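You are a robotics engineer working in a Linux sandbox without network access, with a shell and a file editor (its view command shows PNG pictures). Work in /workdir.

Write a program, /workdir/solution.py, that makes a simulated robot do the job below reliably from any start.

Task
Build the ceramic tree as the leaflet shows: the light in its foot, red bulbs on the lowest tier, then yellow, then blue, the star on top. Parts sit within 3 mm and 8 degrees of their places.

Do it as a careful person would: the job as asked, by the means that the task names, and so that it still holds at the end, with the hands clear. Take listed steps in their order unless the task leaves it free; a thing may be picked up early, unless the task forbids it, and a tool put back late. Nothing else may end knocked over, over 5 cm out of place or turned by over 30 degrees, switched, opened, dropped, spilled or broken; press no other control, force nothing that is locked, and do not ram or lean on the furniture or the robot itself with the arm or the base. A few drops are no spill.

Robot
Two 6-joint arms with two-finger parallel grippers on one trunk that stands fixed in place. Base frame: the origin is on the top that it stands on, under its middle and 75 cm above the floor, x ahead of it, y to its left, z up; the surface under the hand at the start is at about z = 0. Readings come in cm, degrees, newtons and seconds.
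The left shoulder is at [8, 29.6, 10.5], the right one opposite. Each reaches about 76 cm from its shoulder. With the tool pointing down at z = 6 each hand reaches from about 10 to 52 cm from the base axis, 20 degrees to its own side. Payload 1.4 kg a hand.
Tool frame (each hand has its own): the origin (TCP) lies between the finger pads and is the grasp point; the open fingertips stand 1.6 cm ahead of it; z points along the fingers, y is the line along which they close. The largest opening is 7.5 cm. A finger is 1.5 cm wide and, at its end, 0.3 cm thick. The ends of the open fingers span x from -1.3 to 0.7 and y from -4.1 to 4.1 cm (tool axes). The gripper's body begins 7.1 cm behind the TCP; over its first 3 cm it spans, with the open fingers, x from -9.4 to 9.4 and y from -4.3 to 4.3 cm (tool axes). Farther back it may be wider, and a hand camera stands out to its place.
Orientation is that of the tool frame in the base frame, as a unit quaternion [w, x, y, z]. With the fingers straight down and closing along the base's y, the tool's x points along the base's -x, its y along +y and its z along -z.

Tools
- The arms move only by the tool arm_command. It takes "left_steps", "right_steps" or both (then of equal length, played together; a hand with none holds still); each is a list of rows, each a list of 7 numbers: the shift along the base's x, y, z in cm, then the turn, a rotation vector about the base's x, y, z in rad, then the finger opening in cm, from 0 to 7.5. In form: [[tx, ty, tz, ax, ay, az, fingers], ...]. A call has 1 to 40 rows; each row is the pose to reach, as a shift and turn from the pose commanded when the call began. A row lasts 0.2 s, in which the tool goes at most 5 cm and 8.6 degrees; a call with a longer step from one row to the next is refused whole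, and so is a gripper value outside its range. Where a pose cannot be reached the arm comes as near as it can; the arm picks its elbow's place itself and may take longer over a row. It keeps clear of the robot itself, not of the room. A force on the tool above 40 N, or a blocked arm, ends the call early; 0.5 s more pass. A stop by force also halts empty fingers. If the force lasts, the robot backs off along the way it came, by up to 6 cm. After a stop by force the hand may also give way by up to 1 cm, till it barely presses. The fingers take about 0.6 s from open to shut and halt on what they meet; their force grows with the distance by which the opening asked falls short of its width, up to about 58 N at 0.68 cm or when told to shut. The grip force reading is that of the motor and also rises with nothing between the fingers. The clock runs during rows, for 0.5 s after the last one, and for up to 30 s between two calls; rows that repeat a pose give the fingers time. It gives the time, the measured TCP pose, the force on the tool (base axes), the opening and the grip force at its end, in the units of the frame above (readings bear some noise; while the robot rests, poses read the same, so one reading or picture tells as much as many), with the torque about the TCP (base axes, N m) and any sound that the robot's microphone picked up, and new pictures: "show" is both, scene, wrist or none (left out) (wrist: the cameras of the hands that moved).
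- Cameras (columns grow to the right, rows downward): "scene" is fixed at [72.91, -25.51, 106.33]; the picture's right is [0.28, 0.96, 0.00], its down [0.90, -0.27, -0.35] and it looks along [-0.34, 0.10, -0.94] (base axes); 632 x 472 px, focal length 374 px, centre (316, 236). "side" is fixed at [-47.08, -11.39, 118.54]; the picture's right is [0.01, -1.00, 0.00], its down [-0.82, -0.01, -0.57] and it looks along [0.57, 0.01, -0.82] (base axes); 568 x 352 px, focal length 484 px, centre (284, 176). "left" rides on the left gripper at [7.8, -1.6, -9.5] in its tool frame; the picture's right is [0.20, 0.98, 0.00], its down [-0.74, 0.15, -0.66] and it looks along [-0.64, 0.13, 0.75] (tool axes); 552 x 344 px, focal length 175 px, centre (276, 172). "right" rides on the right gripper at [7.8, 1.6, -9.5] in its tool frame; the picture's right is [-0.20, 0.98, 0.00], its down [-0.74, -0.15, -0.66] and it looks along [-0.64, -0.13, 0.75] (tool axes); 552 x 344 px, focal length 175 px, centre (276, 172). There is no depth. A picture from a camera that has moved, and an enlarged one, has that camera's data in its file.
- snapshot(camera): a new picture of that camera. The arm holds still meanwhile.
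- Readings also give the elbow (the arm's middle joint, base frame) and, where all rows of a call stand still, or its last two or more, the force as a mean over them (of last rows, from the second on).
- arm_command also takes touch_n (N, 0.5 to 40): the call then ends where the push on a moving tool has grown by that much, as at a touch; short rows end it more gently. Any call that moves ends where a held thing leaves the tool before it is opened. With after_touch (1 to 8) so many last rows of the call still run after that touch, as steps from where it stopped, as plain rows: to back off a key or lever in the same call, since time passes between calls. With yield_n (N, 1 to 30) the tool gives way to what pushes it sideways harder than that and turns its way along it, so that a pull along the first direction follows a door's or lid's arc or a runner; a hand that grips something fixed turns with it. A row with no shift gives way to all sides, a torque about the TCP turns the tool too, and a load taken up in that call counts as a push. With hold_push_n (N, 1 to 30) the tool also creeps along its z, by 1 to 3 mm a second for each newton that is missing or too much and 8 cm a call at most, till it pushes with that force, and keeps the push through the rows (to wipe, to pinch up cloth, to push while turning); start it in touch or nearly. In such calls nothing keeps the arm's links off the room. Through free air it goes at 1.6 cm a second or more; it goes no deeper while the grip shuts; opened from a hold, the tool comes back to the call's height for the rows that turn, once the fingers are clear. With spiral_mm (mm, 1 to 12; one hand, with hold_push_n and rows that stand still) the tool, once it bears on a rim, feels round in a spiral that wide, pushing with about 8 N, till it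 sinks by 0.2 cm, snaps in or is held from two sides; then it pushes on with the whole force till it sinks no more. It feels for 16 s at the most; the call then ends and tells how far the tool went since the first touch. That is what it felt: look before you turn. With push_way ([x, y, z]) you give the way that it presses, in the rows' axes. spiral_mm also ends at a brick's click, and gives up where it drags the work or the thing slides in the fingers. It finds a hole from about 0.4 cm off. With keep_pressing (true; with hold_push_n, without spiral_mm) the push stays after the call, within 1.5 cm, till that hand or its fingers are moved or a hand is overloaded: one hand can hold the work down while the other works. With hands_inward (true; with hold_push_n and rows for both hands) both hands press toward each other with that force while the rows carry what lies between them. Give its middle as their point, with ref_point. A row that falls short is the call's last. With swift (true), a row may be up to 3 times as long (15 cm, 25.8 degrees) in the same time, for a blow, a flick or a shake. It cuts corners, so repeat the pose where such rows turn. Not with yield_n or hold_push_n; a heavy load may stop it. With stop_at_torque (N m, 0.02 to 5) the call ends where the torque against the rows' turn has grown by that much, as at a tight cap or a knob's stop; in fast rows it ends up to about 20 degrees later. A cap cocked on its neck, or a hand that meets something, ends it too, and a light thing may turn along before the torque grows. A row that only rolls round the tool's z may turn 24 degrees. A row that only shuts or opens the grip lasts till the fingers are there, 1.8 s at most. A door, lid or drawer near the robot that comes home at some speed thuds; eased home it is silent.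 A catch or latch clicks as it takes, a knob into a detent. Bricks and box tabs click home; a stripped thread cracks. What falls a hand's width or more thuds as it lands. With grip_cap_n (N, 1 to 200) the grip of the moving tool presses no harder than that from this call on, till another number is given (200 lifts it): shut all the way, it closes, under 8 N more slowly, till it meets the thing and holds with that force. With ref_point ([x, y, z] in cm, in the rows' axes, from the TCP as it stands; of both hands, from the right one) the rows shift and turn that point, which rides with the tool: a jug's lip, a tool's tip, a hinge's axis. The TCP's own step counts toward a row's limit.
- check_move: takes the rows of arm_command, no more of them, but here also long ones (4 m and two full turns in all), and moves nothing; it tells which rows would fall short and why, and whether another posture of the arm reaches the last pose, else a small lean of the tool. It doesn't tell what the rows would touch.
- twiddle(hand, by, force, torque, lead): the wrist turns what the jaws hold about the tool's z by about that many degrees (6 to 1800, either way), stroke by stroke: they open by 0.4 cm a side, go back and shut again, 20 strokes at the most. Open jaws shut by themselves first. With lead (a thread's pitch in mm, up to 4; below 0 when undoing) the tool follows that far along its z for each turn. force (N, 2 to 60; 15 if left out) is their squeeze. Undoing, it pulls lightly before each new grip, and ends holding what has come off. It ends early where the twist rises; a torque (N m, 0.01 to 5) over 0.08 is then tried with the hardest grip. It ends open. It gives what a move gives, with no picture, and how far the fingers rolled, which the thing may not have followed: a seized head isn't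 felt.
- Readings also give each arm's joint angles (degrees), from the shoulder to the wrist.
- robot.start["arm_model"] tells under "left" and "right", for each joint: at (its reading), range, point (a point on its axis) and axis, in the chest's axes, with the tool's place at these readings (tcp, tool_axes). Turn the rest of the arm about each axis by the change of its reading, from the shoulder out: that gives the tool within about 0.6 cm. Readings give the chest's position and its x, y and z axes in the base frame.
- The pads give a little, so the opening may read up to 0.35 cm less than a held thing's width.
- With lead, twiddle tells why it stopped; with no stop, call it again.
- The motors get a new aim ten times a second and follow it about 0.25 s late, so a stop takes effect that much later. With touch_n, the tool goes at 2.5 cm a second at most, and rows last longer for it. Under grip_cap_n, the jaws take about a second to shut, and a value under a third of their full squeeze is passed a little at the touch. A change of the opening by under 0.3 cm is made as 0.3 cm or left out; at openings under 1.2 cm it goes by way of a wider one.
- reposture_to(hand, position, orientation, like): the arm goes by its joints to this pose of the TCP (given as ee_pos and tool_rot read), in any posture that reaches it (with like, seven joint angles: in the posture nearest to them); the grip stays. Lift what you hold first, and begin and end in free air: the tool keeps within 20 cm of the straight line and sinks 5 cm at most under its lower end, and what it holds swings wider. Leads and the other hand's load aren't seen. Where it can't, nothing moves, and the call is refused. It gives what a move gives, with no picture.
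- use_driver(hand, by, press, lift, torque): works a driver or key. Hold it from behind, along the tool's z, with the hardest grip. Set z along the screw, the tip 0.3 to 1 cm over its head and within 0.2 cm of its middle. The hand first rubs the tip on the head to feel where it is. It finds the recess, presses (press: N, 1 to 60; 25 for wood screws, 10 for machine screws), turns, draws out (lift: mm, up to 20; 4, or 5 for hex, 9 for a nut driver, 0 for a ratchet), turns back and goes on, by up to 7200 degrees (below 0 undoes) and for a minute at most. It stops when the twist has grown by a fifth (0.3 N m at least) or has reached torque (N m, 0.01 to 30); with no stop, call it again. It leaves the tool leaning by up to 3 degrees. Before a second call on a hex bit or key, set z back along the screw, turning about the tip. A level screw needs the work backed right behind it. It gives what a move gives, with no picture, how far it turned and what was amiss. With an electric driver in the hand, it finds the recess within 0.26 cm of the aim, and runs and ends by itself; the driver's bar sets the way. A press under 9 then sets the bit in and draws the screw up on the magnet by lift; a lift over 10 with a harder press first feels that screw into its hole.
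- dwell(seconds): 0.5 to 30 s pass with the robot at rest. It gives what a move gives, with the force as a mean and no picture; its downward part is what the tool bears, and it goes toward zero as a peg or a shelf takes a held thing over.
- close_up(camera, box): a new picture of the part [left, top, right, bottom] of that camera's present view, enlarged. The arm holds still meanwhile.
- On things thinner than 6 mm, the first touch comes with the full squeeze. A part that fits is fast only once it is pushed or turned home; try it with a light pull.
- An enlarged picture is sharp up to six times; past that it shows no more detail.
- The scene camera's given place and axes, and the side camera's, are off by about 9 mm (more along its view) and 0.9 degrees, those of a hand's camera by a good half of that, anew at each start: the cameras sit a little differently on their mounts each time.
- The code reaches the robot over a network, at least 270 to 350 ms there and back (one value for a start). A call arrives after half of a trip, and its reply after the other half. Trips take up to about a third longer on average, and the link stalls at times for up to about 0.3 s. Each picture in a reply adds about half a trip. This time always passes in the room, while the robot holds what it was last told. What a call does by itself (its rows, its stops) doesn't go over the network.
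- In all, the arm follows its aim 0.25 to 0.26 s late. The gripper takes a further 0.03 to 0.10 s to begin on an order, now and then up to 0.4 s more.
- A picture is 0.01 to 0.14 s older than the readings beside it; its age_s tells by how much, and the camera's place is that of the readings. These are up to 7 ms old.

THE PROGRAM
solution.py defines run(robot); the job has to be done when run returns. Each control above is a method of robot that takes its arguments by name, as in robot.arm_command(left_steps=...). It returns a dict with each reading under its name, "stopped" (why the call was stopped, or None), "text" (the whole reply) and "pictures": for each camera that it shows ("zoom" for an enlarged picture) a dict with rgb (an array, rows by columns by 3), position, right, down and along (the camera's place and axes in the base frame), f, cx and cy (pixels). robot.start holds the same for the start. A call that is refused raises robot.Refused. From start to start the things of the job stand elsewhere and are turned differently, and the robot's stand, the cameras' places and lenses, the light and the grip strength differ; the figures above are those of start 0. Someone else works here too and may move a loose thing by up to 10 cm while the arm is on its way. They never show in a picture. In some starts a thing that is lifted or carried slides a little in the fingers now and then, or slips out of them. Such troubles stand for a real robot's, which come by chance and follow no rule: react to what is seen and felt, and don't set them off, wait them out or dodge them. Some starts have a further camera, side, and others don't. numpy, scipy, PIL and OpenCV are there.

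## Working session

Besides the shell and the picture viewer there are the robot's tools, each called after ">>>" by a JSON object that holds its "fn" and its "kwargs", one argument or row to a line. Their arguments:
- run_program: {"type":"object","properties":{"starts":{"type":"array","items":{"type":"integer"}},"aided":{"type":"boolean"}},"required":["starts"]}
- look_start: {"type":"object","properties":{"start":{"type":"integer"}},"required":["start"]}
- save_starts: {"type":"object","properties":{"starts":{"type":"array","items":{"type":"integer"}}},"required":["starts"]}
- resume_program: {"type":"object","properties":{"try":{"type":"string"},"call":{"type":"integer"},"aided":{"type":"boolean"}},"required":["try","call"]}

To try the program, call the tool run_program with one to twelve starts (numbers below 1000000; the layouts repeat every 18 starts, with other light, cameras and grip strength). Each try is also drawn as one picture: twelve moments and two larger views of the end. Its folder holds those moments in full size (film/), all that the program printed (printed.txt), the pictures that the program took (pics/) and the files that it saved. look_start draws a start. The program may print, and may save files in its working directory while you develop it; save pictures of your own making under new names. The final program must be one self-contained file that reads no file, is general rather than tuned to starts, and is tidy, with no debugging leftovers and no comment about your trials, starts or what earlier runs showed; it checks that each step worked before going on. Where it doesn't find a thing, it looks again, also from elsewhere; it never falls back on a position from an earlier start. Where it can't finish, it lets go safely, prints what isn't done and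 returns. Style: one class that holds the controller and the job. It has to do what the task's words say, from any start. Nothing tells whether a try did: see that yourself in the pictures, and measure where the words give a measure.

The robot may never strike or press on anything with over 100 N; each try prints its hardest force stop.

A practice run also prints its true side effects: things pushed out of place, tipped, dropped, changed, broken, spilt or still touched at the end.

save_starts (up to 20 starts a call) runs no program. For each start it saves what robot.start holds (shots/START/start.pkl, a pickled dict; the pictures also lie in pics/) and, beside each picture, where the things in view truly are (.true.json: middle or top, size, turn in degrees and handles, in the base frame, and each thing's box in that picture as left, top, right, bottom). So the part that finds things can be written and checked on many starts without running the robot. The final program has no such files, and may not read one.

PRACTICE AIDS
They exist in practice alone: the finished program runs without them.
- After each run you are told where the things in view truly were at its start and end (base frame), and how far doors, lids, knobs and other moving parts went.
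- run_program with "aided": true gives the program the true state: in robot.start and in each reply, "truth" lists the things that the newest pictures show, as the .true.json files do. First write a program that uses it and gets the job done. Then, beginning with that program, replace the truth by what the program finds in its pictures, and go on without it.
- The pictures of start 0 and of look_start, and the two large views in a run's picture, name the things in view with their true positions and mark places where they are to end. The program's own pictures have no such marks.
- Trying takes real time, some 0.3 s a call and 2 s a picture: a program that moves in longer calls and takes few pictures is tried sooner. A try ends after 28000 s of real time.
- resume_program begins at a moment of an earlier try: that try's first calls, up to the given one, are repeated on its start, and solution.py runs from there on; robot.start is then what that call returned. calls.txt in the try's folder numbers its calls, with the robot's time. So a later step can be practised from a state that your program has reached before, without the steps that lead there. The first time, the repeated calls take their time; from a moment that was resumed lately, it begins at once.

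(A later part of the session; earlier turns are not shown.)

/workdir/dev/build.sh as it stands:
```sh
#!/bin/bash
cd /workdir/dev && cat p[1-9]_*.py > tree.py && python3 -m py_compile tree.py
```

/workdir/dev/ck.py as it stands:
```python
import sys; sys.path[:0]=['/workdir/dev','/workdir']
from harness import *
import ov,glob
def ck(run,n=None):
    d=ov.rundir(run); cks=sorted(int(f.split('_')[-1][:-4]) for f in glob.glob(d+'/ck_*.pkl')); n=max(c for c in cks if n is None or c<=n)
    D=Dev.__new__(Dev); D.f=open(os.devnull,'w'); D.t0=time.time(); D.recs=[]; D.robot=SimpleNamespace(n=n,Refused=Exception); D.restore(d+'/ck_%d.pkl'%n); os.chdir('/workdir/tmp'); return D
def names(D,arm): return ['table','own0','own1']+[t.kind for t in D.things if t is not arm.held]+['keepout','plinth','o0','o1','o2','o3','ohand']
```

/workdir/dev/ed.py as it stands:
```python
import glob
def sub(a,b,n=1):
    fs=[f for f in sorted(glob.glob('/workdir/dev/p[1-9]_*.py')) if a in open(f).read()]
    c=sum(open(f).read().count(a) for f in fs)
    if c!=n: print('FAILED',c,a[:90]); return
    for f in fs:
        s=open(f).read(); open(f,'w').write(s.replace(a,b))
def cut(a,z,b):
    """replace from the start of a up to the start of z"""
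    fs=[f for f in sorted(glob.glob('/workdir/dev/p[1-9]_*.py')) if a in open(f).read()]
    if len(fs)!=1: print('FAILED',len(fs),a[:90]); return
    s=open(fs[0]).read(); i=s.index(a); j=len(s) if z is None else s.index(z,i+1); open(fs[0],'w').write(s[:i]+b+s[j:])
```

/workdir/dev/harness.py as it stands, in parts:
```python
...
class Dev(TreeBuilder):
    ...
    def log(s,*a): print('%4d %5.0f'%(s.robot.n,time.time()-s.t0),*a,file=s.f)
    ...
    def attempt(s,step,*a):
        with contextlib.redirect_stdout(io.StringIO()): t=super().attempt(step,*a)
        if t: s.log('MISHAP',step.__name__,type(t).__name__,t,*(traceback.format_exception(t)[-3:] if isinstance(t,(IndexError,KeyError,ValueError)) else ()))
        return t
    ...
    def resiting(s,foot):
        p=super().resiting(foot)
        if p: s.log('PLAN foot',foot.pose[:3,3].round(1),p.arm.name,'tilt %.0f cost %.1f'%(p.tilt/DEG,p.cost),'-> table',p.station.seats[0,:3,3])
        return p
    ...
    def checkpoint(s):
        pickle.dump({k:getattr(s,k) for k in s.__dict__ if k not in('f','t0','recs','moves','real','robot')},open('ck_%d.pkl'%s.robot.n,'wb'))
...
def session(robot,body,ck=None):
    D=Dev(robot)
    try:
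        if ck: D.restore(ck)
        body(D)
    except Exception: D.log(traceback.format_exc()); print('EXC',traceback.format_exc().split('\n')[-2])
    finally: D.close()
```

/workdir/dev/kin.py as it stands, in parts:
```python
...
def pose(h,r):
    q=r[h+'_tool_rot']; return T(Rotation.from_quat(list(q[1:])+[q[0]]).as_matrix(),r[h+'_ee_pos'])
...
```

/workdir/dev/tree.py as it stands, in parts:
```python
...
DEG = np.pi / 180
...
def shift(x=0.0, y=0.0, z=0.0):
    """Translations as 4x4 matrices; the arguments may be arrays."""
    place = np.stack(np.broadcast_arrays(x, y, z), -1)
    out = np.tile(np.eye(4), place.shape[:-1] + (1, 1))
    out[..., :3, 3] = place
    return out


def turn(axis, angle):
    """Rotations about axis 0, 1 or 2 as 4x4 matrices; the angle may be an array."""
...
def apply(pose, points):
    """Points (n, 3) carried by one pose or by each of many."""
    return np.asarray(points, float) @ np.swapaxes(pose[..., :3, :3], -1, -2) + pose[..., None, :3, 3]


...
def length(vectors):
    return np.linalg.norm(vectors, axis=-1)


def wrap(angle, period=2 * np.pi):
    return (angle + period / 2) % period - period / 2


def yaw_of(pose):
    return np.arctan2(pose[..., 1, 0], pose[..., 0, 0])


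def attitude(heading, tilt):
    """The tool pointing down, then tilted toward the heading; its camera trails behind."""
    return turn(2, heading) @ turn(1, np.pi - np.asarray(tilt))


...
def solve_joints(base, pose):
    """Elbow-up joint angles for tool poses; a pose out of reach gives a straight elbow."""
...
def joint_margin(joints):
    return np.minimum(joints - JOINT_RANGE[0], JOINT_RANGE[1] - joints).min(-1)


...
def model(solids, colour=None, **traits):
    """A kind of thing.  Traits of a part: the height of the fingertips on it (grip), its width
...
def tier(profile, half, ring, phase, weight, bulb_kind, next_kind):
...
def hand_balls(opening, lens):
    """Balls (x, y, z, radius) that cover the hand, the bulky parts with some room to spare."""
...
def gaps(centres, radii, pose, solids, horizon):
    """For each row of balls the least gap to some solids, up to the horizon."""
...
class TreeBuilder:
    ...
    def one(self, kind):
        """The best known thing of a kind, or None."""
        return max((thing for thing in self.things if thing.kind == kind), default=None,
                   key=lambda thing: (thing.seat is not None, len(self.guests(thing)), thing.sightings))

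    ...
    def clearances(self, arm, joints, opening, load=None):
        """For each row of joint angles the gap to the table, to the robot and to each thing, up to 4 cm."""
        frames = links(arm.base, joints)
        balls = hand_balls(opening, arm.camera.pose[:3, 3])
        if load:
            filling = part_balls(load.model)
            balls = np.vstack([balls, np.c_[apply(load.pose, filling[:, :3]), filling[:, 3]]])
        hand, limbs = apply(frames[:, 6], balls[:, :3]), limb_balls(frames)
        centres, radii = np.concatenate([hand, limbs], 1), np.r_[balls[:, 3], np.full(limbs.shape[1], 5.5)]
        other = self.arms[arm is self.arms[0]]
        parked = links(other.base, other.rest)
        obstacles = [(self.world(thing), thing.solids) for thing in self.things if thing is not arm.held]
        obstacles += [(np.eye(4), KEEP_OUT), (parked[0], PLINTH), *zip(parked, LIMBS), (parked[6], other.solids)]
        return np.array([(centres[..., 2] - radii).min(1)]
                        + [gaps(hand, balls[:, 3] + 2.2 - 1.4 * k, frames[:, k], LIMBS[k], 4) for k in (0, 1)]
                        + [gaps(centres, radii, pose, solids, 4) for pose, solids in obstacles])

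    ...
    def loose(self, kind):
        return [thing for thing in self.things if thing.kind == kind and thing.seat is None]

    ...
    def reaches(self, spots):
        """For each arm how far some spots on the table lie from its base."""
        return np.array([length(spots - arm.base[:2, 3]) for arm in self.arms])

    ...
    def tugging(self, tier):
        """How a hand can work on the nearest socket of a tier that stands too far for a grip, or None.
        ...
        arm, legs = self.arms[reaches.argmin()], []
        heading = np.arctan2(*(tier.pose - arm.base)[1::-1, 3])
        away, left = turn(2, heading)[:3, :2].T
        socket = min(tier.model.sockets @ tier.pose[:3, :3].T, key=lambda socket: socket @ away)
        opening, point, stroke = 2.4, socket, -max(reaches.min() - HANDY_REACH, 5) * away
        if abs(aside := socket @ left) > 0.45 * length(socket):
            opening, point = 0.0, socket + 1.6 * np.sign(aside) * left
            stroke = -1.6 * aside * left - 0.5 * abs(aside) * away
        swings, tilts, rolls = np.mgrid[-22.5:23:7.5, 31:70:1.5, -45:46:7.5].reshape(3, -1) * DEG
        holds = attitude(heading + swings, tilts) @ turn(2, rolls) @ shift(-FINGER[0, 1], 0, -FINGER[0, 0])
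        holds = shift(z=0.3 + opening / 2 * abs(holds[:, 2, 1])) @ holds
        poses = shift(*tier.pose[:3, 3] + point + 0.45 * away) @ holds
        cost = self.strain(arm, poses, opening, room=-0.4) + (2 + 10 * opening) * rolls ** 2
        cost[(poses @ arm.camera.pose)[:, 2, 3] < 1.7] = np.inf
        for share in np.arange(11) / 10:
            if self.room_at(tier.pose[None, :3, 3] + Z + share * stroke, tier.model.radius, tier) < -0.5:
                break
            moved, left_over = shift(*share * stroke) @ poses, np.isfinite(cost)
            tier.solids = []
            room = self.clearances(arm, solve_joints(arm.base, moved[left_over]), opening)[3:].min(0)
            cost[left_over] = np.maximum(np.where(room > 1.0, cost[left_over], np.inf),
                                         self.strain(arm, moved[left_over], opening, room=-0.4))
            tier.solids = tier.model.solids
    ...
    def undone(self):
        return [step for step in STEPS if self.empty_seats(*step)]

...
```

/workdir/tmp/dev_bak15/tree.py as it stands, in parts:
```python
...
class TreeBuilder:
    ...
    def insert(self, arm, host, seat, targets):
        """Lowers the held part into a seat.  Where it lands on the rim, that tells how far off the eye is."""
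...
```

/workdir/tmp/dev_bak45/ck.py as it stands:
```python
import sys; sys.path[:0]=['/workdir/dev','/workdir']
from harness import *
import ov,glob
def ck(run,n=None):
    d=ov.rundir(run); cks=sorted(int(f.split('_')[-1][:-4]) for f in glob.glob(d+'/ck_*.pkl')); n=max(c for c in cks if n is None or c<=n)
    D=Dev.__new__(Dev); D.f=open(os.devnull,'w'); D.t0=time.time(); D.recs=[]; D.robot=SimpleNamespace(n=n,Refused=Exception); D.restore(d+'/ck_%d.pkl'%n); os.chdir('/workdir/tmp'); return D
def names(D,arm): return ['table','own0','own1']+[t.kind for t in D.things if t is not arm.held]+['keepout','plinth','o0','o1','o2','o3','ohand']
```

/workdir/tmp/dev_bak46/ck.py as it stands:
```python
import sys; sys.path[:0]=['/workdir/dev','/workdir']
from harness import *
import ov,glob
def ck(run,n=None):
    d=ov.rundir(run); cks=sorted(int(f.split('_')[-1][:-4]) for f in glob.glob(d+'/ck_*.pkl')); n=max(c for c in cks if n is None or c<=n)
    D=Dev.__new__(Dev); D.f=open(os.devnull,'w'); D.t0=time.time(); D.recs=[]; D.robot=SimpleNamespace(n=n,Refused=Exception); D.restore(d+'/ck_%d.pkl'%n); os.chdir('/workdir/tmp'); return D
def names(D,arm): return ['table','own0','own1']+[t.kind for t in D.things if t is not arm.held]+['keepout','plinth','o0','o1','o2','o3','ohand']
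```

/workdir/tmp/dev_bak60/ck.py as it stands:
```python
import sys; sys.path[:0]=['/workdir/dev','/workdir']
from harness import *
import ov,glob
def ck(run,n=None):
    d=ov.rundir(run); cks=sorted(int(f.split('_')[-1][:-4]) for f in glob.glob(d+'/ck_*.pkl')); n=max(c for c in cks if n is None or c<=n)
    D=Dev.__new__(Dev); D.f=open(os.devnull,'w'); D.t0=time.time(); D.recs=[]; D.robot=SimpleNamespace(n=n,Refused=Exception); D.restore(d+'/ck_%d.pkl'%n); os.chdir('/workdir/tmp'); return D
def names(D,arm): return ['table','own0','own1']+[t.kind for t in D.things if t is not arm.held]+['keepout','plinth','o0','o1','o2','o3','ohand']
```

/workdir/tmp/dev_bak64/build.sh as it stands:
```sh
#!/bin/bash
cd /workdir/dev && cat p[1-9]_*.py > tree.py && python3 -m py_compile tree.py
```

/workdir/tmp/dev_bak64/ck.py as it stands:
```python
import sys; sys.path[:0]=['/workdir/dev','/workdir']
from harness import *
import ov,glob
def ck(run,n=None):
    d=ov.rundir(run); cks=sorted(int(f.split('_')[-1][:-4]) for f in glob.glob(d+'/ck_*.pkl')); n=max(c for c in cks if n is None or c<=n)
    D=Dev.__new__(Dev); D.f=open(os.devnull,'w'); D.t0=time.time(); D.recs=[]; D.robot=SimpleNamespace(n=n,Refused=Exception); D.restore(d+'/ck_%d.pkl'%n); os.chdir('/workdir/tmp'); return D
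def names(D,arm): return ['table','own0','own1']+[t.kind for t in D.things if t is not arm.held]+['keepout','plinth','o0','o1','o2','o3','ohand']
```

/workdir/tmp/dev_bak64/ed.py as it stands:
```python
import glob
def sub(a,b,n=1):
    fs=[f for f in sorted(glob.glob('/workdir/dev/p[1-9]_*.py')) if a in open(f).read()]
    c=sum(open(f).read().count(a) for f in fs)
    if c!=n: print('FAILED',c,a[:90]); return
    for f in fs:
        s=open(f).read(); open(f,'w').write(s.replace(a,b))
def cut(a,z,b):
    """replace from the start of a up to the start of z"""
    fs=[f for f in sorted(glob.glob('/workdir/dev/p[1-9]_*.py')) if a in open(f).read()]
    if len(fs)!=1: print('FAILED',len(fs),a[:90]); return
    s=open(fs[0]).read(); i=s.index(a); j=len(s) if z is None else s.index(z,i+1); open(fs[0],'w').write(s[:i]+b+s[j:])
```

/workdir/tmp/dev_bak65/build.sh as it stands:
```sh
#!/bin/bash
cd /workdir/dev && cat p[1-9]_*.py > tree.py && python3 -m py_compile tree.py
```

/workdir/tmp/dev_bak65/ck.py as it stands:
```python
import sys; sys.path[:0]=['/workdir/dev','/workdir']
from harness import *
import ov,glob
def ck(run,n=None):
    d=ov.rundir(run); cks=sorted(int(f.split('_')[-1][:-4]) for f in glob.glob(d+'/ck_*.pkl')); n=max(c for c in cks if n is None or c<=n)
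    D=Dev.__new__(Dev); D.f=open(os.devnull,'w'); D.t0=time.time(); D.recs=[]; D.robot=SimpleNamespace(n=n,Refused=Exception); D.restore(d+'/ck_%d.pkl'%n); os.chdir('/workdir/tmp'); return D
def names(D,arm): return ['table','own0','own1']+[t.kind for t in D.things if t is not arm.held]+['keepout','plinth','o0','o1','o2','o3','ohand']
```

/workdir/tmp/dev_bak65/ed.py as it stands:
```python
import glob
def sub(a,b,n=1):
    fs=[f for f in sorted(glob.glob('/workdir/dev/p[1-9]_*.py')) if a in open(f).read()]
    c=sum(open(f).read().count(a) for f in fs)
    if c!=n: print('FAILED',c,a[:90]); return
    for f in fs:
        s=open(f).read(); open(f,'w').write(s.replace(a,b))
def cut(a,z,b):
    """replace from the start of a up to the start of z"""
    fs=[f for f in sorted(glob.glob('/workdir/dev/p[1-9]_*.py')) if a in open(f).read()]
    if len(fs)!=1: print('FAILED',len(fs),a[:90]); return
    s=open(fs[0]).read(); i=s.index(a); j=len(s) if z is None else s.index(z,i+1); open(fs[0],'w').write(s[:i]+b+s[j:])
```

```bash
cd /workdir; cat > tmp/t3.py <<'E'
import sys,re; sys.path.insert(0,'/workdir/dev')
from ck import *
D=ck('65:185',326); tier=D.loose('medium tier')[0]; arm=D.arms[0]
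heading=np.arctan2(*(tier.pose-arm.base)[1::-1,3]); away,left=turn(2,heading)[:3,:2].T
ball=arm.camera.given[:3,3]+(1.25,0,-2.4)
sw,ti,ro,past=np.mgrid[-40:31:5,40:70:1.0,-60:61:3.75,-0.2:0.5:0.15].reshape(4,-1); sw,ti,ro=sw*DEG,ti*DEG,ro*DEG
att=attitude(heading+sw,ti)@turn(2,ro)
y=att[:,:3,1]; fh=np.c_[y[:,1],-y[:,0],0*y[:,0]]; fh/=length(fh)[:,None]
holds=shift(*(past[:,None]*fh).T)@shift(z=0.15+0.9*abs(y[:,2]))@att@shift(-FINGER[0,1],0,-FINGER[0,0])
tips=np.array([(x,s*(1.1+t),z) for z,f,b,th in FINGER[:3] for x in (f,b) for s in (-1,1) for t in (0,th)])
for reach in (76.4,77,77.6,78.2):
  for aside in (35,25,15,5,-5,-15,-25):
    c=arm.base[:3,3]*(1,1,0)+reach*away
    socket=5.79*(-away*np.cos(aside*DEG)+left*np.sin(aside*DEG))
    poses=shift(*c+socket)@holds
    j=solve_joints(arm.base,poses); m=joint_margin(j-arm.errors[:6])
    h=apply(poses,[ball])[:,0,2]-1.6
    body=apply(poses,[(0.8,s*4.6,-5.4) for s in (-1,1)])[...,2].min(1)
    ok=(m>1.5*DEG)&(h>0.2)&(body>0.3)
    g=np.full(len(ok),-9.); g[ok]=gaps(apply(shift(z=0.1)@poses[ok],tips),np.zeros(len(tips)),shift(*c),tier.model.solids[:1],3)
    ok&=g>-0.1
    cost=np.where(ok,10*y[:,2]**2+3*(0.45-past),np.inf); k=cost.argmin()
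    print(reach,aside,'cost %.1f'%cost[k],*(('swing %.0f tilt %.0f roll %.0f past %.2f yz %.2f fh %.0f h %.2f g %.2f'%(sw[k]/DEG,ti[k]/DEG,ro[k]/DEG,past[k],y[k,2],(np.arctan2(fh[k,1],fh[k,0])-heading)/DEG,h[k],g[k]),) if ok.any() else ()))
E
OMP_NUM_THREADS=1 python3 tmp/t3.py
```

```text
76.4 35 cost 3.7 swing 5 tilt 58 roll -30 past -0.20 yz -0.42 fh 22 h 0.45 g -0.10
76.4 25 cost 2.8 swing 0 tilt 58 roll -30 past 0.10 yz -0.42 fh 17 h 0.45 g -0.08
76.4 15 cost 2.0 swing -5 tilt 59 roll -30 past 0.40 yz -0.43 fh 12 h 0.20 g -0.09
76.4 5 cost 1.9 swing 5 tilt 56 roll -26 past 0.25 yz -0.37 fh 20 h 0.61 g -0.09
76.4 -5 cost 1.5 swing 0 tilt 57 roll -26 past 0.40 yz -0.37 fh 15 h 0.36 g -0.06
76.4 -15 cost 1.5 swing 5 tilt 57 roll -26 past 0.40 yz -0.37 fh 20 h 0.36 g -0.06
76.4 -25 cost 1.9 swing 15 tilt 58 roll -30 past 0.40 yz -0.42 fh 32 h 0.45 g -0.02
77 35 cost 3.9 swing 0 tilt 62 roll -38 past 0.10 yz -0.54 fh 20 h 0.22 g -0.10
77 25 cost 3.3 swing 0 tilt 59 roll -30 past -0.05 yz -0.43 fh 17 h 0.20 g 0.05
77 15 cost 2.4 swing 0 tilt 59 roll -30 past 0.25 yz -0.43 fh 17 h 0.20 g -0.03
77 5 cost 2.0 swing 0 tilt 59 roll -30 past 0.40 yz -0.43 fh 17 h 0.20 g -0.07
77 -5 cost 1.9 swing 5 tilt 58 roll -30 past 0.40 yz -0.42 fh 22 h 0.45 g -0.07
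77 -15 cost 1.9 swing 5 tilt 58 roll -30 past 0.40 yz -0.42 fh 22 h 0.45 g -0.01
77 -25 cost 2.4 swing 15 tilt 59 roll -34 past 0.40 yz -0.48 fh 34 h 0.57 g 0.02
77.6 35 cost 4.1 swing 30 tilt 63 roll -45 past 0.40 yz -0.63 fh 54 h 0.84 g -0.08
77.6 25 cost 3.5 swing 0 tilt 62 roll -38 past 0.25 yz -0.54 fh 20 h 0.22 g -0.08
77.6 15 cost 2.9 swing 10 tilt 59 roll -30 past 0.10 yz -0.43 fh 27 h 0.20 g -0.07
77.6 5 cost 2.4 swing 5 tilt 59 roll -34 past 0.40 yz -0.48 fh 24 h 0.57 g -0.07
77.6 -5 cost 2.4 swing 5 tilt 59 roll -34 past 0.40 yz -0.48 fh 24 h 0.57 g -0.02
77.6 -15 cost 2.5 swing 5 tilt 60 roll -34 past 0.40 yz -0.48 fh 23 h 0.32 g 0.03
77.6 -25 cost 2.9 swing 10 tilt 60 roll -34 past 0.25 yz -0.48 fh 28 h 0.32 g 0.02
78.2 35 cost 4.2 swing 25 tilt 64 roll -45 past 0.40 yz -0.64 fh 49 h 0.60 g -0.10
78.2 25 cost 3.9 swing 5 tilt 62 roll -38 past 0.10 yz -0.54 fh 25 h 0.22 g -0.04
78.2 15 cost 3.4 swing 5 tilt 61 roll -38 past 0.25 yz -0.53 fh 25 h 0.47 g -0.02
78.2 5 cost 2.9 swing 10 tilt 60 roll -34 past 0.25 yz -0.48 fh 28 h 0.32 g 0.02
78.2 -5 cost 2.9 swing 10 tilt 60 roll -34 past 0.25 yz -0.48 fh 28 h 0.32 g 0.10
78.2 -15 cost 3.0 swing 5 tilt 61 roll -38 past 0.40 yz -0.53 fh 25 h 0.47 g 0.07
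78.2 -25 cost 3.0 swing 10 tilt 62 roll -38 past 0.40 yz -0.54 fh 30 h 0.22 g -0.07
```

```bash
cd /workdir/dev; python3 - <<'E'
from ed import *
sub("balls = hand_balls(opening, arm.camera.pose[:3, 3])","balls = hand_balls(opening, arm.camera.given[:3, 3])")
sub("""        swings, tilts, rolls = np.mgrid[-22.5:23:7.5, 31:70:1.5, -45:46:7.5].reshape(3, -1) * DEG
""","""        swings, tilts, rolls = np.mgrid[-22.5:23:7.5, 31:70:1.5, -45:46:3.75].reshape(3, -1) * DEG
""")
sub("""        cost[(poses @ arm.camera.pose)[:, 2, 3] < 1.7] = np.inf
""","""        balls = hand_balls(opening, arm.camera.given[:3, 3])
        centres, radii = apply(poses, balls[:, :3]), balls[:, 3]
        cost[((centres[..., 2] - radii)[:, radii > 1] < 0.5).any(1)] = np.inf
        cost -= 20 * gaps(centres, radii, tier.pose, tier.solids[:1], 0)
""")
E
cd ..; bash dev/build.sh; cat > tmp/t4.py <<'E'
import sys,re; sys.path.insert(0,'/workdir/dev')
from ck import *
for run,n,kind in (('65:185',308,'medium'),('65:185',326,'medium'),('65:185',340,'medium'),('65:185',368,'medium'),('65:185',408,'medium'),('64:167',106,'large'),('64:167',126,'large'),('64:150',117,'large'),('64:150',142,'large'),('64:150',161,'large')):
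    D=ck(run,n); tier=D.loose(kind+' tier')[0]; t=time.time(); l=D.tugging(tier)
    if l is None: print(run,n,None); continue
    P=tier.pose@l.hold; b=hand_balls(l.opening,l.arm.camera.given[:3,3]); c=apply(P,b[:,:3]); y=P[:3,1]
    print(run,n,'op',l.opening,'cost %.1f'%l.cost,'stroke',l.stroke,'z',P[2,:3],'fh %.0f'%(wrap(np.arctan2(-y[0],y[1])-np.arctan2(l.away[1],l.away[0]))/DEG),'h %.2f'%(c[-4,2]-1.6),'g %.2f'%gaps(c[None],b[:,3],tier.pose,tier.solids[:1],3)[0],solve_joints(l.arm.base,P)[2].round(2)/DEG,'%.1fs'%(time.time()-t))
E
OMP_NUM_THREADS=1 python3 tmp/t4.py
```

```text
65:185 308 op 0.0 cost -10.3 stroke [-2.94 -4.72 -0.  ] z [-0.66 -0.58 -0.48] fh 46 h 0.50 g 0.92 38.96113006889598 0.2s
65:185 326 op 2.4 cost 6.9 stroke [-10.05   2.84  -0.  ] z [-0.69 -0.53 -0.48] fh 20 h 0.78 g -0.09 37.81521447863433 0.3s
65:185 340 op 2.4 cost 6.0 stroke [-10.44   3.01  -0.  ] z [-0.69 -0.53 -0.48] fh 20 h 0.78 g -0.03 32.65859432245692 0.3s
65:185 368 op 2.4 cost 11.3 stroke [-9.81  2.91 -0.  ] z [-0.64 -0.64 -0.41] fh 23 h 0.59 g 0.25 34.95042550298022 0.1s
65:185 408 op 2.4 cost 15.8 stroke [-10.36   3.15  -0.  ] z [-0.64 -0.64 -0.41] fh 38 h 0.60 g 0.22 27.501974166279513 0.1s
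64:167 106 op 0.0 cost -11.0 stroke [-0.91 -8.14 -0.  ] z [-0.6  -0.53 -0.59] fh 43 h 0.69 g 0.98 45.83662361046586 0.7s
64:167 126 op 2.4 cost -5.3 stroke [-12.09  -2.01  -0.  ] z [-0.71  0.35 -0.62] fh -39 h 1.89 g 0.02 33.804509912718565 1.1s
64:150 117 op 0.0 cost -11.1 stroke [-4.52  6.83  0.  ] z [-0.71  0.47 -0.53] fh -27 h 0.54 g 0.97 38.96113006889598 0.4s
64:150 142 op 0.0 cost -11.3 stroke [-3.36  4.85  0.  ] z [-0.71  0.47 -0.53] fh -27 h 0.55 g 0.68 44.11775022507339 0.6s
64:150 161 op 2.4 cost -2.2 stroke [-13.67  -4.55  -0.  ] z [-0.7  -0.4  -0.59] fh 34 h 0.55 g 0.01 28.64788975654116 1.1s
```

```bash
cd /workdir/dev; python3 - <<'E'
from ed import *
sub("""        cost -= 20 * gaps(centres, radii, tier.pose, tier.solids[:1], 0)
""","""        cost -= 20 * gaps(centres, radii, tier.pose, tier.solids[:1], 0)
        if not opening:
            cost -= 10 * np.sign(aside) * poses[:, :3, 1] @ away
""")
E
cd ..; bash dev/build.sh; OMP_NUM_THREADS=1 python3 tmp/t4.py | grep "op 0"
```

```text
65:185 308 op 0.0 cost -4.4 stroke [-2.94 -4.72 -0.  ] z [-0.66 -0.58 -0.48] fh 46 h 0.50 g 0.92 38.96113006889598 0.2s
64:167 106 op 0.0 cost -12.5 stroke [-0.91 -8.14 -0.  ] z [-0.66  0.51 -0.55] fh -38 h 1.30 g 0.68 50.99324376664327 0.7s
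64:150 117 op 0.0 cost -8.3 stroke [-4.52  6.83  0.  ] z [-0.66  0.58 -0.48] fh -16 h 0.51 g 1.01 35.52338329811104 0.4s
64:150 142 op 0.0 cost -11.0 stroke [-3.36  4.85  0.  ] z [-0.6  -0.53 -0.59] fh 28 h 0.62 g 0.32 30.939720937064457 0.6s
```

```bash
cd /workdir/dev; python3 - <<'E'
from ed import *
sub("""        holds = shift(z=0.3 + opening / 2 * abs(holds[:, 2, 1])) @ holds
""","""        holds = shift(z=0.3 + opening / 2 * abs(holds[:, 2, 1]) if opening else 0.9) @ holds
""")
sub("np.mgrid[-22.5:23:7.5, 31:70:1.5, -45:46:3.75]","np.mgrid[-30:31:7.5, 31:70:1.5, -45:46:3.75]")
E
cd ..; bash dev/build.sh; OMP_NUM_THREADS=1 python3 tmp/t4.py | grep "op 0"
```

```text
65:185 308 op 0.0 cost -5.9 stroke [-2.94 -4.72 -0.  ] z [-0.67 -0.58 -0.46] fh 37 h 0.74 g 1.18 43.54479242994257 0.3s
64:167 106 op 0.0 cost -12.9 stroke [-0.91 -8.14 -0.  ] z [-0.58  0.58 -0.57] fh -37 h 2.98 g 0.87 50.99324376664327 1.5s
64:150 117 op 0.0 cost -12.6 stroke [-4.52  6.83  0.  ] z [-0.59 -0.59 -0.55] fh 36 h 0.68 g 0.88 40.680003454288446 0.7s
64:150 142 op 0.0 cost -12.7 stroke [-3.36  4.85  0.  ] z [-0.59 -0.59 -0.55] fh 36 h 0.68 g 0.69 45.26366581533504 1.0s
```

```bash
cd /workdir; bash dev/build.sh; cat > solution.py <<'E'
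import sys; sys.path.insert(0,'/workdir/dev')
from harness import *
def body(D):
    D.attempt(D.explore)
    for k in range(6):
        if D.undone()[0][0]!='light' or (D.one('foot') and not D.resiting(D.one('foot'))): break
        if D.attempt(D.advance,*D.undone()[0]): D.attempt(D.recover)
    for kind in ('large tier','medium tier'):
        for k in range(7):
            D.checkpoint()
            if not D.loose(kind): D.attempt(D.search,kind)
            if not D.loose(kind): continue
            t=D.loose(kind)[0]; r=D.reaches(t.pose[:2,3]).min()
            pull=D.tugging(t) if r>69 else None
            D.log('AT',kind,t.pose[:3,3],'reach %.1f'%r,'yaw %.0f'%(yaw_of(t.pose)/DEG%90),bool(pull))
            if not pull: break
            if D.attempt(D.tug,pull): D.attempt(D.recover)
def run(robot): session(robot,body)
E
```

```text
(no output)
```

>>> {"fn": "run_program", "kwargs": {
  "starts": [203,221,239,257,275,204,222]
}}

```text
start 203: the program ran to its end; ended at 219 s after 122 calls; force stops 0; side effects: none; picture: runs/067_start203/film.png
truly, at the start (base frame, cm): tree foot middle [58.1, 7.3, 2.8], turned 82.0 degrees; battery light middle [42.7, -18.7, 1.3], turned 138.0 degrees; large tree tier middle [79.3, -15.6, 3.0], turned 14.0 degrees; red peg bulb middle [32.8, -13.8, 1.9], turned -128.0 degrees; red peg bulb middle [21.4, -7.9, 1.9], turned -111.0 degrees; red peg bulb middle [30.2, -9.0, 1.9], turned 7.0 degrees; red peg bulb middle [42.6, 9.6, 1.9], turned 137.0 degrees; medium tree tier middle [80.2, 11.1, 2.8], turned 131.0 degrees; yellow peg bulb middle [32.6, 11.5, 1.9], turned -29.0 degrees; yellow peg bulb middle [49.5, -14.4, 1.9], turned 44.0 degrees; yellow peg bulb middle [53.0, -3.2, 1.9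], turned 25.0 degrees; yellow peg bulb middle [47.0, -3.3, 1.9], turned -171.0 degrees; small tree tier middle [24.9, 22.0, 2.6], turned -92.0 degrees; blue peg bulb middle [56.7, 17.7, 1.9], turned -151.0 degrees; blue peg bulb middle [58.1, -15.0, 1.9], turned -67.0 degrees; blue peg bulb middle [14.1, 4.4, 1.9], turned -134.0 degrees
truly, at the end (base frame, cm): tree foot middle [58.1, 7.3, 2.8], turned 82.0 degrees; battery light middle [42.7, -18.7, 1.3], turned 138.0 degrees; large tree tier middle [71.5, -19.1, 3.0], turned 43.0 degrees; red peg bulb middle [32.8, -13.8, 1.9], turned -128.0 degrees; red peg bulb middle [21.4, -7.9, 1.9], turned -111.0 degrees; red peg bulb middle [30.2, -9.0, 1.9], turned 7.0 degrees; red peg bulb middle [42.6, 9.6, 1.9], turned 137.0 degrees; medium tree tier middle [80.2, 11.1, 2.8], turned 131.0 degrees; yellow peg bulb middle [32.6, 11.5, 1.9], turned -29.0 degrees; yellow peg bulb middle [49.5, -14.4, 1.9], turned 44.0 degrees; yellow peg bulb middle [53.0, -3.2, 1.9], turned 25.0 degrees; yellow peg bulb middle [47.0, -3.3, 1.9], turned -171.0 degrees; small tree tier middle [24.9, 22.0, 2.6], turned -92.0 degrees; blue peg bulb middle [56.7, 17.7, 1.9], turned -151.0 degrees; blue peg bulb middle [58.1, -15.0, 1.9], turned -67.0 degrees; blue peg bulb middle [14.1, 4.4, 1.9], turned -134.0 degrees

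start 221: the program ran to its end; ended at 271 s after 156 calls; force stops 0; side effects: none; picture: runs/067_start221/film.png
truly, at the start (base frame, cm): tree foot middle [58.1, 7.3, 2.8], turned 82.0 degrees; battery light middle [42.7, -18.7, 1.3], turned 138.0 degrees; large tree tier middle [79.3, -15.6, 3.0], turned 14.0 degrees; red peg bulb middle [32.8, -13.8, 1.9], turned -128.0 degrees; red peg bulb middle [21.4, -7.9, 1.9], turned -111.0 degrees; red peg bulb middle [30.2, -9.0, 1.9], turned 7.0 degrees; red peg bulb middle [42.6, 9.6, 1.9], turned 137.0 degrees; medium tree tier middle [80.2, 11.1, 2.8], turned 131.0 degrees; yellow peg bulb middle [32.6, 11.5, 1.9], turned -29.0 degrees; yellow peg bulb middle [49.5, -14.4, 1.9], turned 44.0 degrees; yellow peg bulb middle [53.0, -3.2, 1.9], turned 25.0 degrees; yellow peg bulb middle [47.0, -3.3, 1.9], turned -171.0 degrees; small tree tier middle [24.9, 22.0, 2.6], turned -92.0 degrees; blue peg bulb middle [56.7, 17.7, 1.9], turned -151.0 degrees; blue peg bulb middle [58.1, -15.0, 1.9], turned -67.0 degrees; blue peg bulb middle [14.1, 4.4, 1.9], turned -134.0 degrees
truly, at the end (base frame, cm): tree foot middle [32.2, -24.0, 2.8], turned 1.0 degrees; battery light middle [42.7, -18.7, 1.3], turned 138.0 degrees; large tree tier middle [71.5, -18.0, 3.0], turned 43.0 degrees; red peg bulb middle [32.8, -13.8, 1.9], turned -128.0 degrees; red peg bulb middle [21.4, -7.9, 1.9], turned -111.0 degrees; red peg bulb middle [30.2, -9.0, 1.9], turned 7.0 degrees; red peg bulb middle [42.6, 9.6, 1.9], turned 137.0 degrees; medium tree tier middle [72.0, 13.0, 2.8], turned 160.0 degrees; yellow peg bulb middle [32.6, 11.5, 1.9], turned -29.0 degrees; yellow peg bulb middle [49.5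, -14.4, 1.9], turned 44.0 degrees; yellow peg bulb middle [53.0, -3.2, 1.9], turned 25.0 degrees; yellow peg bulb middle [47.0, -3.3, 1.9], turned -171.0 degrees; small tree tier middle [24.9, 22.0, 2.6], turned -92.0 degrees; blue peg bulb middle [56.7, 17.7, 1.9], turned -151.0 degrees; blue peg bulb middle [58.1, -15.0, 1.9], turned -67.0 degrees; blue peg bulb middle [14.1, 4.4, 1.9], turned -134.0 degrees

start 239: the program ran to its end; ended at 336 s after 179 calls; force stops 0; side effects: none; picture: runs/067_start239/film.png
truly, at the start (base frame, cm): tree foot middle [58.1, 7.3, 2.8], turned 82.0 degrees; battery light middle [42.7, -18.7, 1.3], turned 138.0 degrees; large tree tier middle [79.3, -15.6, 3.0], turned 14.0 degrees; red peg bulb middle [32.8, -13.8, 1.9], turned -128.0 degrees; red peg bulb middle [21.4, -7.9, 1.9], turned -111.0 degrees; red peg bulb middle [30.2, -9.0, 1.9], turned 7.0 degrees; red peg bulb middle [42.6, 9.6, 1.9], turned 137.0 degrees; medium tree tier middle [80.2, 11.1, 2.8], turned 131.0 degrees; yellow peg bulb middle [32.6, 11.5, 1.9], turned -29.0 degrees; yellow peg bulb middle [49.5, -14.4, 1.9], turned 44.0 degrees; yellow peg bulb middle [53.0, -3.2, 1.9], turned 25.0 degrees; yellow peg bulb middle [47.0, -3.3, 1.9], turned -171.0 degrees; small tree tier middle [24.9, 22.0, 2.6], turned -92.0 degrees; blue peg bulb middle [56.7, 17.7, 1.9], turned -151.0 degrees; blue peg bulb middle [58.1, -15.0, 1.9], turned -67.0 degrees; blue peg bulb middle [14.1, 4.4, 1.9], turned -134.0 degrees
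truly, at the end (base frame, cm): tree foot middle [32.6, -24.1, 2.8], turned 1.0 degrees; battery light middle [42.7, -18.7, 1.3], turned 138.0 degrees; large tree tier middle [71.4, -19.4, 3.0], turned 44.0 degrees; red peg bulb middle [32.8, -13.8, 1.9], turned -128.0 degrees; red peg bulb middle [21.4, -7.9, 1.9], turned -111.0 degrees; red peg bulb middle [30.2, -9.0, 1.9], turned 7.0 degrees; red peg bulb middle [42.6, 9.6, 1.9], turned 137.0 degrees; medium tree tier middle [72.4, 12.7, 2.8], turned 160.0 degrees; yellow peg bulb middle [32.6, 11.5, 1.9], turned -29.0 degrees; yellow peg bulb middle [49.5, -14.4, 1.9], turned 44.0 degrees; yellow peg bulb middle [53.0, -3.2, 1.9], turned 25.0 degrees; yellow peg bulb middle [47.0, -3.3, 1.9], turned -171.0 degrees; small tree tier middle [24.9, 22.0, 2.6], turned -92.0 degrees; blue peg bulb middle [56.7, 17.7, 1.9], turned -151.0 degrees; blue peg bulb middle [58.1, -15.0, 1.9], turned -67.0 degrees; blue peg bulb middle [14.1, 4.4, 1.9], turned -134.0 degrees

start 257: the program ran to its end; ended at 371 s after 196 calls; force stops 0; side effects: none; picture: runs/067_start257/film.png
truly, at the start (base frame, cm): tree foot middle [58.1, 7.3, 2.8], turned 82.0 degrees; battery light middle [42.7, -18.7, 1.3], turned 138.0 degrees; large tree tier middle [79.3, -15.6, 3.0], turned 14.0 degrees; red peg bulb middle [32.8, -13.8, 1.9], turned -128.0 degrees; red peg bulb middle [21.4, -7.9, 1.9], turned -111.0 degrees; red peg bulb middle [30.2, -9.0, 1.9], turned 7.0 degrees; red peg bulb middle [42.6, 9.6, 1.9], turned 137.0 degrees; medium tree tier middle [80.2, 11.1, 2.8], turned 131.0 degrees; yellow peg bulb middle [32.6, 11.5, 1.9], turned -29.0 degrees; yellow peg bulb middle [49.5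, -14.4, 1.9], turned 44.0 degrees; yellow peg bulb middle [53.0, -3.2, 1.9], turned 25.0 degrees; yellow peg bulb middle [47.0, -3.3, 1.9], turned -171.0 degrees; small tree tier middle [24.9, 22.0, 2.6], turned -92.0 degrees; blue peg bulb middle [56.7, 17.7, 1.9], turned -151.0 degrees; blue peg bulb middle [58.1, -15.0, 1.9], turned -67.0 degrees; blue peg bulb middle [14.1, 4.4, 1.9], turned -134.0 degrees
truly, at the end (base frame, cm): tree foot middle [32.6, -23.9, 2.8], turned 0.0 degrees; battery light middle [42.7, -18.7, 1.3], turned 138.0 degrees; large tree tier middle [71.4, -19.0, 3.0], turned 47.0 degrees; red peg bulb middle [32.8, -13.8, 1.9], turned -128.0 degrees; red peg bulb middle [21.4, -7.9, 1.9], turned -111.0 degrees; red peg bulb middle [30.2, -9.0, 1.9], turned 7.0 degrees; red peg bulb middle [42.6, 9.6, 1.9], turned 137.0 degrees; medium tree tier middle [68.0, 13.0, 2.8], turned 153.0 degrees; yellow peg bulb middle [32.6, 11.5, 1.9], turned -29.0 degrees; yellow peg bulb middle [49.5, -14.4, 1.9], turned 44.0 degrees; yellow peg bulb middle [53.0, -3.2, 1.9], turned 25.0 degrees; yellow peg bulb middle [47.0, -3.3, 1.9], turned -171.0 degrees; small tree tier middle [24.9, 22.0, 2.6], turned -92.0 degrees; blue peg bulb middle [59.0, 17.0, 0.6], turned -106.0 degrees; blue peg bulb middle [58.1, -15.0, 1.9], turned -67.0 degrees; blue peg bulb middle [14.1, 4.4, 1.9], turned -134.0 degrees

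start 275: the program ran to its end; ended at 379 s after 216 calls; force stops 0; side effects: none; picture: runs/067_start275/film.png
truly, at the start (base frame, cm): tree foot middle [58.1, 7.3, 2.8], turned 82.0 degrees; battery light middle [42.7, -18.7, 1.3], turned 138.0 degrees; large tree tier middle [79.3, -15.6, 3.0], turned 14.0 degrees; red peg bulb middle [32.8, -13.8, 1.9], turned -128.0 degrees; red peg bulb middle [21.4, -7.9, 1.9], turned -111.0 degrees; red peg bulb middle [30.2, -9.0, 1.9], turned 7.0 degrees; red peg bulb middle [42.6, 9.6, 1.9], turned 137.0 degrees; medium tree tier middle [80.2, 11.1, 2.8], turned 131.0 degrees; yellow peg bulb middle [32.6, 11.5, 1.9], turned -29.0 degrees; yellow peg bulb middle [49.5, -14.4, 1.9], turned 44.0 degrees; yellow peg bulb middle [53.0, -3.2, 1.9], turned 25.0 degrees; yellow peg bulb middle [47.0, -3.3, 1.9], turned -171.0 degrees; small tree tier middle [24.9, 22.0, 2.6], turned -92.0 degrees; blue peg bulb middle [56.7, 17.7, 1.9], turned -151.0 degrees; blue peg bulb middle [58.1, -15.0, 1.9], turned -67.0 degrees; blue peg bulb middle [14.1, 4.4, 1.9], turned -134.0 degrees
truly, at the end (base frame, cm): tree foot middle [32.6, -23.9, 2.8], turned 1.0 degrees; battery light middle [42.7, -18.7, 1.3], turned 138.0 degrees; large tree tier middle [71.7, -18.2, 3.0], turned 44.0 degrees; red peg bulb middle [32.8, -13.8, 1.9], turned -128.0 degrees; red peg bulb middle [21.4, -7.9, 1.9], turned -111.0 degrees; red peg bulb middle [30.2, -9.0, 1.9], turned 7.0 degrees; red peg bulb middle [42.6, 9.6, 1.9], turned 137.0 degrees; medium tree tier middle [83.2, 7.6, 2.8], turned 161.0 degrees; yellow peg bulb middle [32.6, 11.5, 1.9], turned -29.0 degrees; yellow peg bulb middle [49.5,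 -14.4, 1.9], turned 44.0 degrees; yellow peg bulb middle [53.0, -3.2, 1.9], turned 25.0 degrees; yellow peg bulb middle [47.0, -3.3, 1.9], turned -171.0 degrees; small tree tier middle [24.9, 22.0, 2.6], turned -92.0 degrees; blue peg bulb middle [56.7, 17.7, 1.9], turned -151.0 degrees; blue peg bulb middle [58.1, -15.0, 1.9], turned -67.0 degrees; blue peg bulb middle [14.1, 4.4, 1.9], turned -134.0 degrees

start 204: the program ran to its end; ended at 258 s after 147 calls; force stops 0; side effects: none; picture: runs/067_start204/film.png
truly, at the start (base frame, cm): tree foot middle [53.1, -1.0, 2.8], turned -3.0 degrees; battery light middle [59.9, -12.9, 1.3], turned 119.0 degrees; large tree tier middle [80.0, -9.6, 3.0], turned 14.0 degrees; red peg bulb middle [9.3, -7.4, 1.9], turned 73.0 degrees; red peg bulb middle [31.3, 12.0, 1.9], turned -124.0 degrees; red peg bulb middle [9.8, 15.5, 1.9], turned 26.0 degrees; red peg bulb middle [25.8, 24.5, 1.9], turned -60.0 degrees; medium tree tier middle [69.1, 13.0, 2.8], turned -8.0 degrees; yellow peg bulb middle [31.9, 18.4, 1.9], turned -119.0 degrees; yellow peg bulb middle [65.6, -0.6, 1.9], turned -155.0 degrees; yellow peg bulb middle [29.1, -5.8, 1.9], turned 104.0 degrees; yellow peg bulb middle [16.1, 13.2, 1.9], turned -24.0 degrees; small tree tier middle [28.8, -12.8, 2.6], turned 92.0 degrees; blue peg bulb middle [49.6, -15.5, 1.9], turned -127.0 degrees; blue peg bulb middle [58.2, 8.9, 1.9], turned 84.0 degrees; blue peg bulb middle [26.3, 16.9, 1.9], turned -166.0 degrees
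truly, at the end (base frame, cm): tree foot middle [40.9, -20.0, 2.8], turned 91.0 degrees; battery light middle [59.9, -12.9, 1.3], turned 119.0 degrees; large tree tier middle [72.9, -11.1, 3.0], turned 63.0 degrees; red peg bulb middle [9.3, -7.4, 1.9], turned 73.0 degrees; red peg bulb middle [31.3, 12.0, 1.9], turned -124.0 degrees; red peg bulb middle [9.8, 15.5, 1.9], turned 26.0 degrees; red peg bulb middle [25.8, 24.5, 1.9], turned -60.0 degrees; medium tree tier middle [69.1, 13.0, 2.8], turned -8.0 degrees; yellow peg bulb middle [31.9, 18.4, 1.9], turned -119.0 degrees; yellow peg bulb middle [65.6, -0.6, 1.9], turned -155.0 degrees; yellow peg bulb middle [29.1, -5.8, 1.9], turned 104.0 degrees; yellow peg bulb middle [16.1, 13.2, 1.9], turned -24.0 degrees; small tree tier middle [28.8, -12.8, 2.6], turned 92.0 degrees; blue peg bulb middle [49.6, -15.5, 1.9], turned -127.0 degrees; blue peg bulb middle [58.2, 8.9, 1.9], turned 84.0 degrees; blue peg bulb middle [26.3, 16.9, 1.9], turned -166.0 degrees

start 222: the program ran to its end; ended at 267 s after 135 calls; force stops 0; side effects: none; picture: runs/067_start222/film.png
truly, at the start (base frame, cm): tree foot middle [53.1, -1.0, 2.8], turned -3.0 degrees; battery light middle [59.9, -12.9, 1.3], turned 119.0 degrees; large tree tier middle [80.0, -9.6, 3.0], turned 14.0 degrees; red peg bulb middle [9.3, -7.4, 1.9], turned 73.0 degrees; red peg bulb middle [31.3, 12.0, 1.9], turned -124.0 degrees; red peg bulb middle [9.8, 15.5, 1.9], turned 26.0 degrees; red peg bulb middle [25.8, 24.5, 1.9], turned -60.0 degrees; medium tree tier middle [69.1, 13.0, 2.8], turned -8.0 degrees; yellow peg bulb middle [31.9, 18.4, 1.9], turned -119.0 degrees; yellow peg bulb middle [65.6, -0.6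, 1.9], turned -155.0 degrees; yellow peg bulb middle [29.1, -5.8, 1.9], turned 104.0 degrees; yellow peg bulb middle [16.1, 13.2, 1.9], turned -24.0 degrees; small tree tier middle [28.8, -12.8, 2.6], turned 92.0 degrees; blue peg bulb middle [49.6, -15.5, 1.9], turned -127.0 degrees; blue peg bulb middle [58.2, 8.9, 1.9], turned 84.0 degrees; blue peg bulb middle [26.3, 16.9, 1.9], turned -166.0 degrees
truly, at the end (base frame, cm): tree foot middle [41.1, -20.0, 2.8], turned 91.0 degrees; battery light middle [59.9, -12.9, 1.3], turned 119.0 degrees; large tree tier middle [71.0, -12.5, 3.0], turned -22.0 degrees; red peg bulb middle [9.3, -7.4, 1.9], turned 73.0 degrees; red peg bulb middle [31.3, 12.0, 1.9], turned -124.0 degrees; red peg bulb middle [9.8, 15.5, 1.9], turned 26.0 degrees; red peg bulb middle [25.8, 24.5, 1.9], turned -60.0 degrees; medium tree tier middle [69.1, 13.0, 2.8], turned -8.0 degrees; yellow peg bulb middle [31.9, 18.4, 1.9], turned -119.0 degrees; yellow peg bulb middle [65.6, -0.6, 1.9], turned -155.0 degrees; yellow peg bulb middle [29.1, -5.8, 1.9], turned 104.0 degrees; yellow peg bulb middle [16.1, 13.2, 1.9], turned -24.0 degrees; small tree tier middle [28.8, -12.8, 2.6], turned 92.0 degrees; blue peg bulb middle [49.6, -15.5, 1.9], turned -127.0 degrees; blue peg bulb middle [58.2, 8.9, 1.9], turned 84.0 degrees; blue peg bulb middle [26.3, 16.9, 1.9], turned -166.0 degrees
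```

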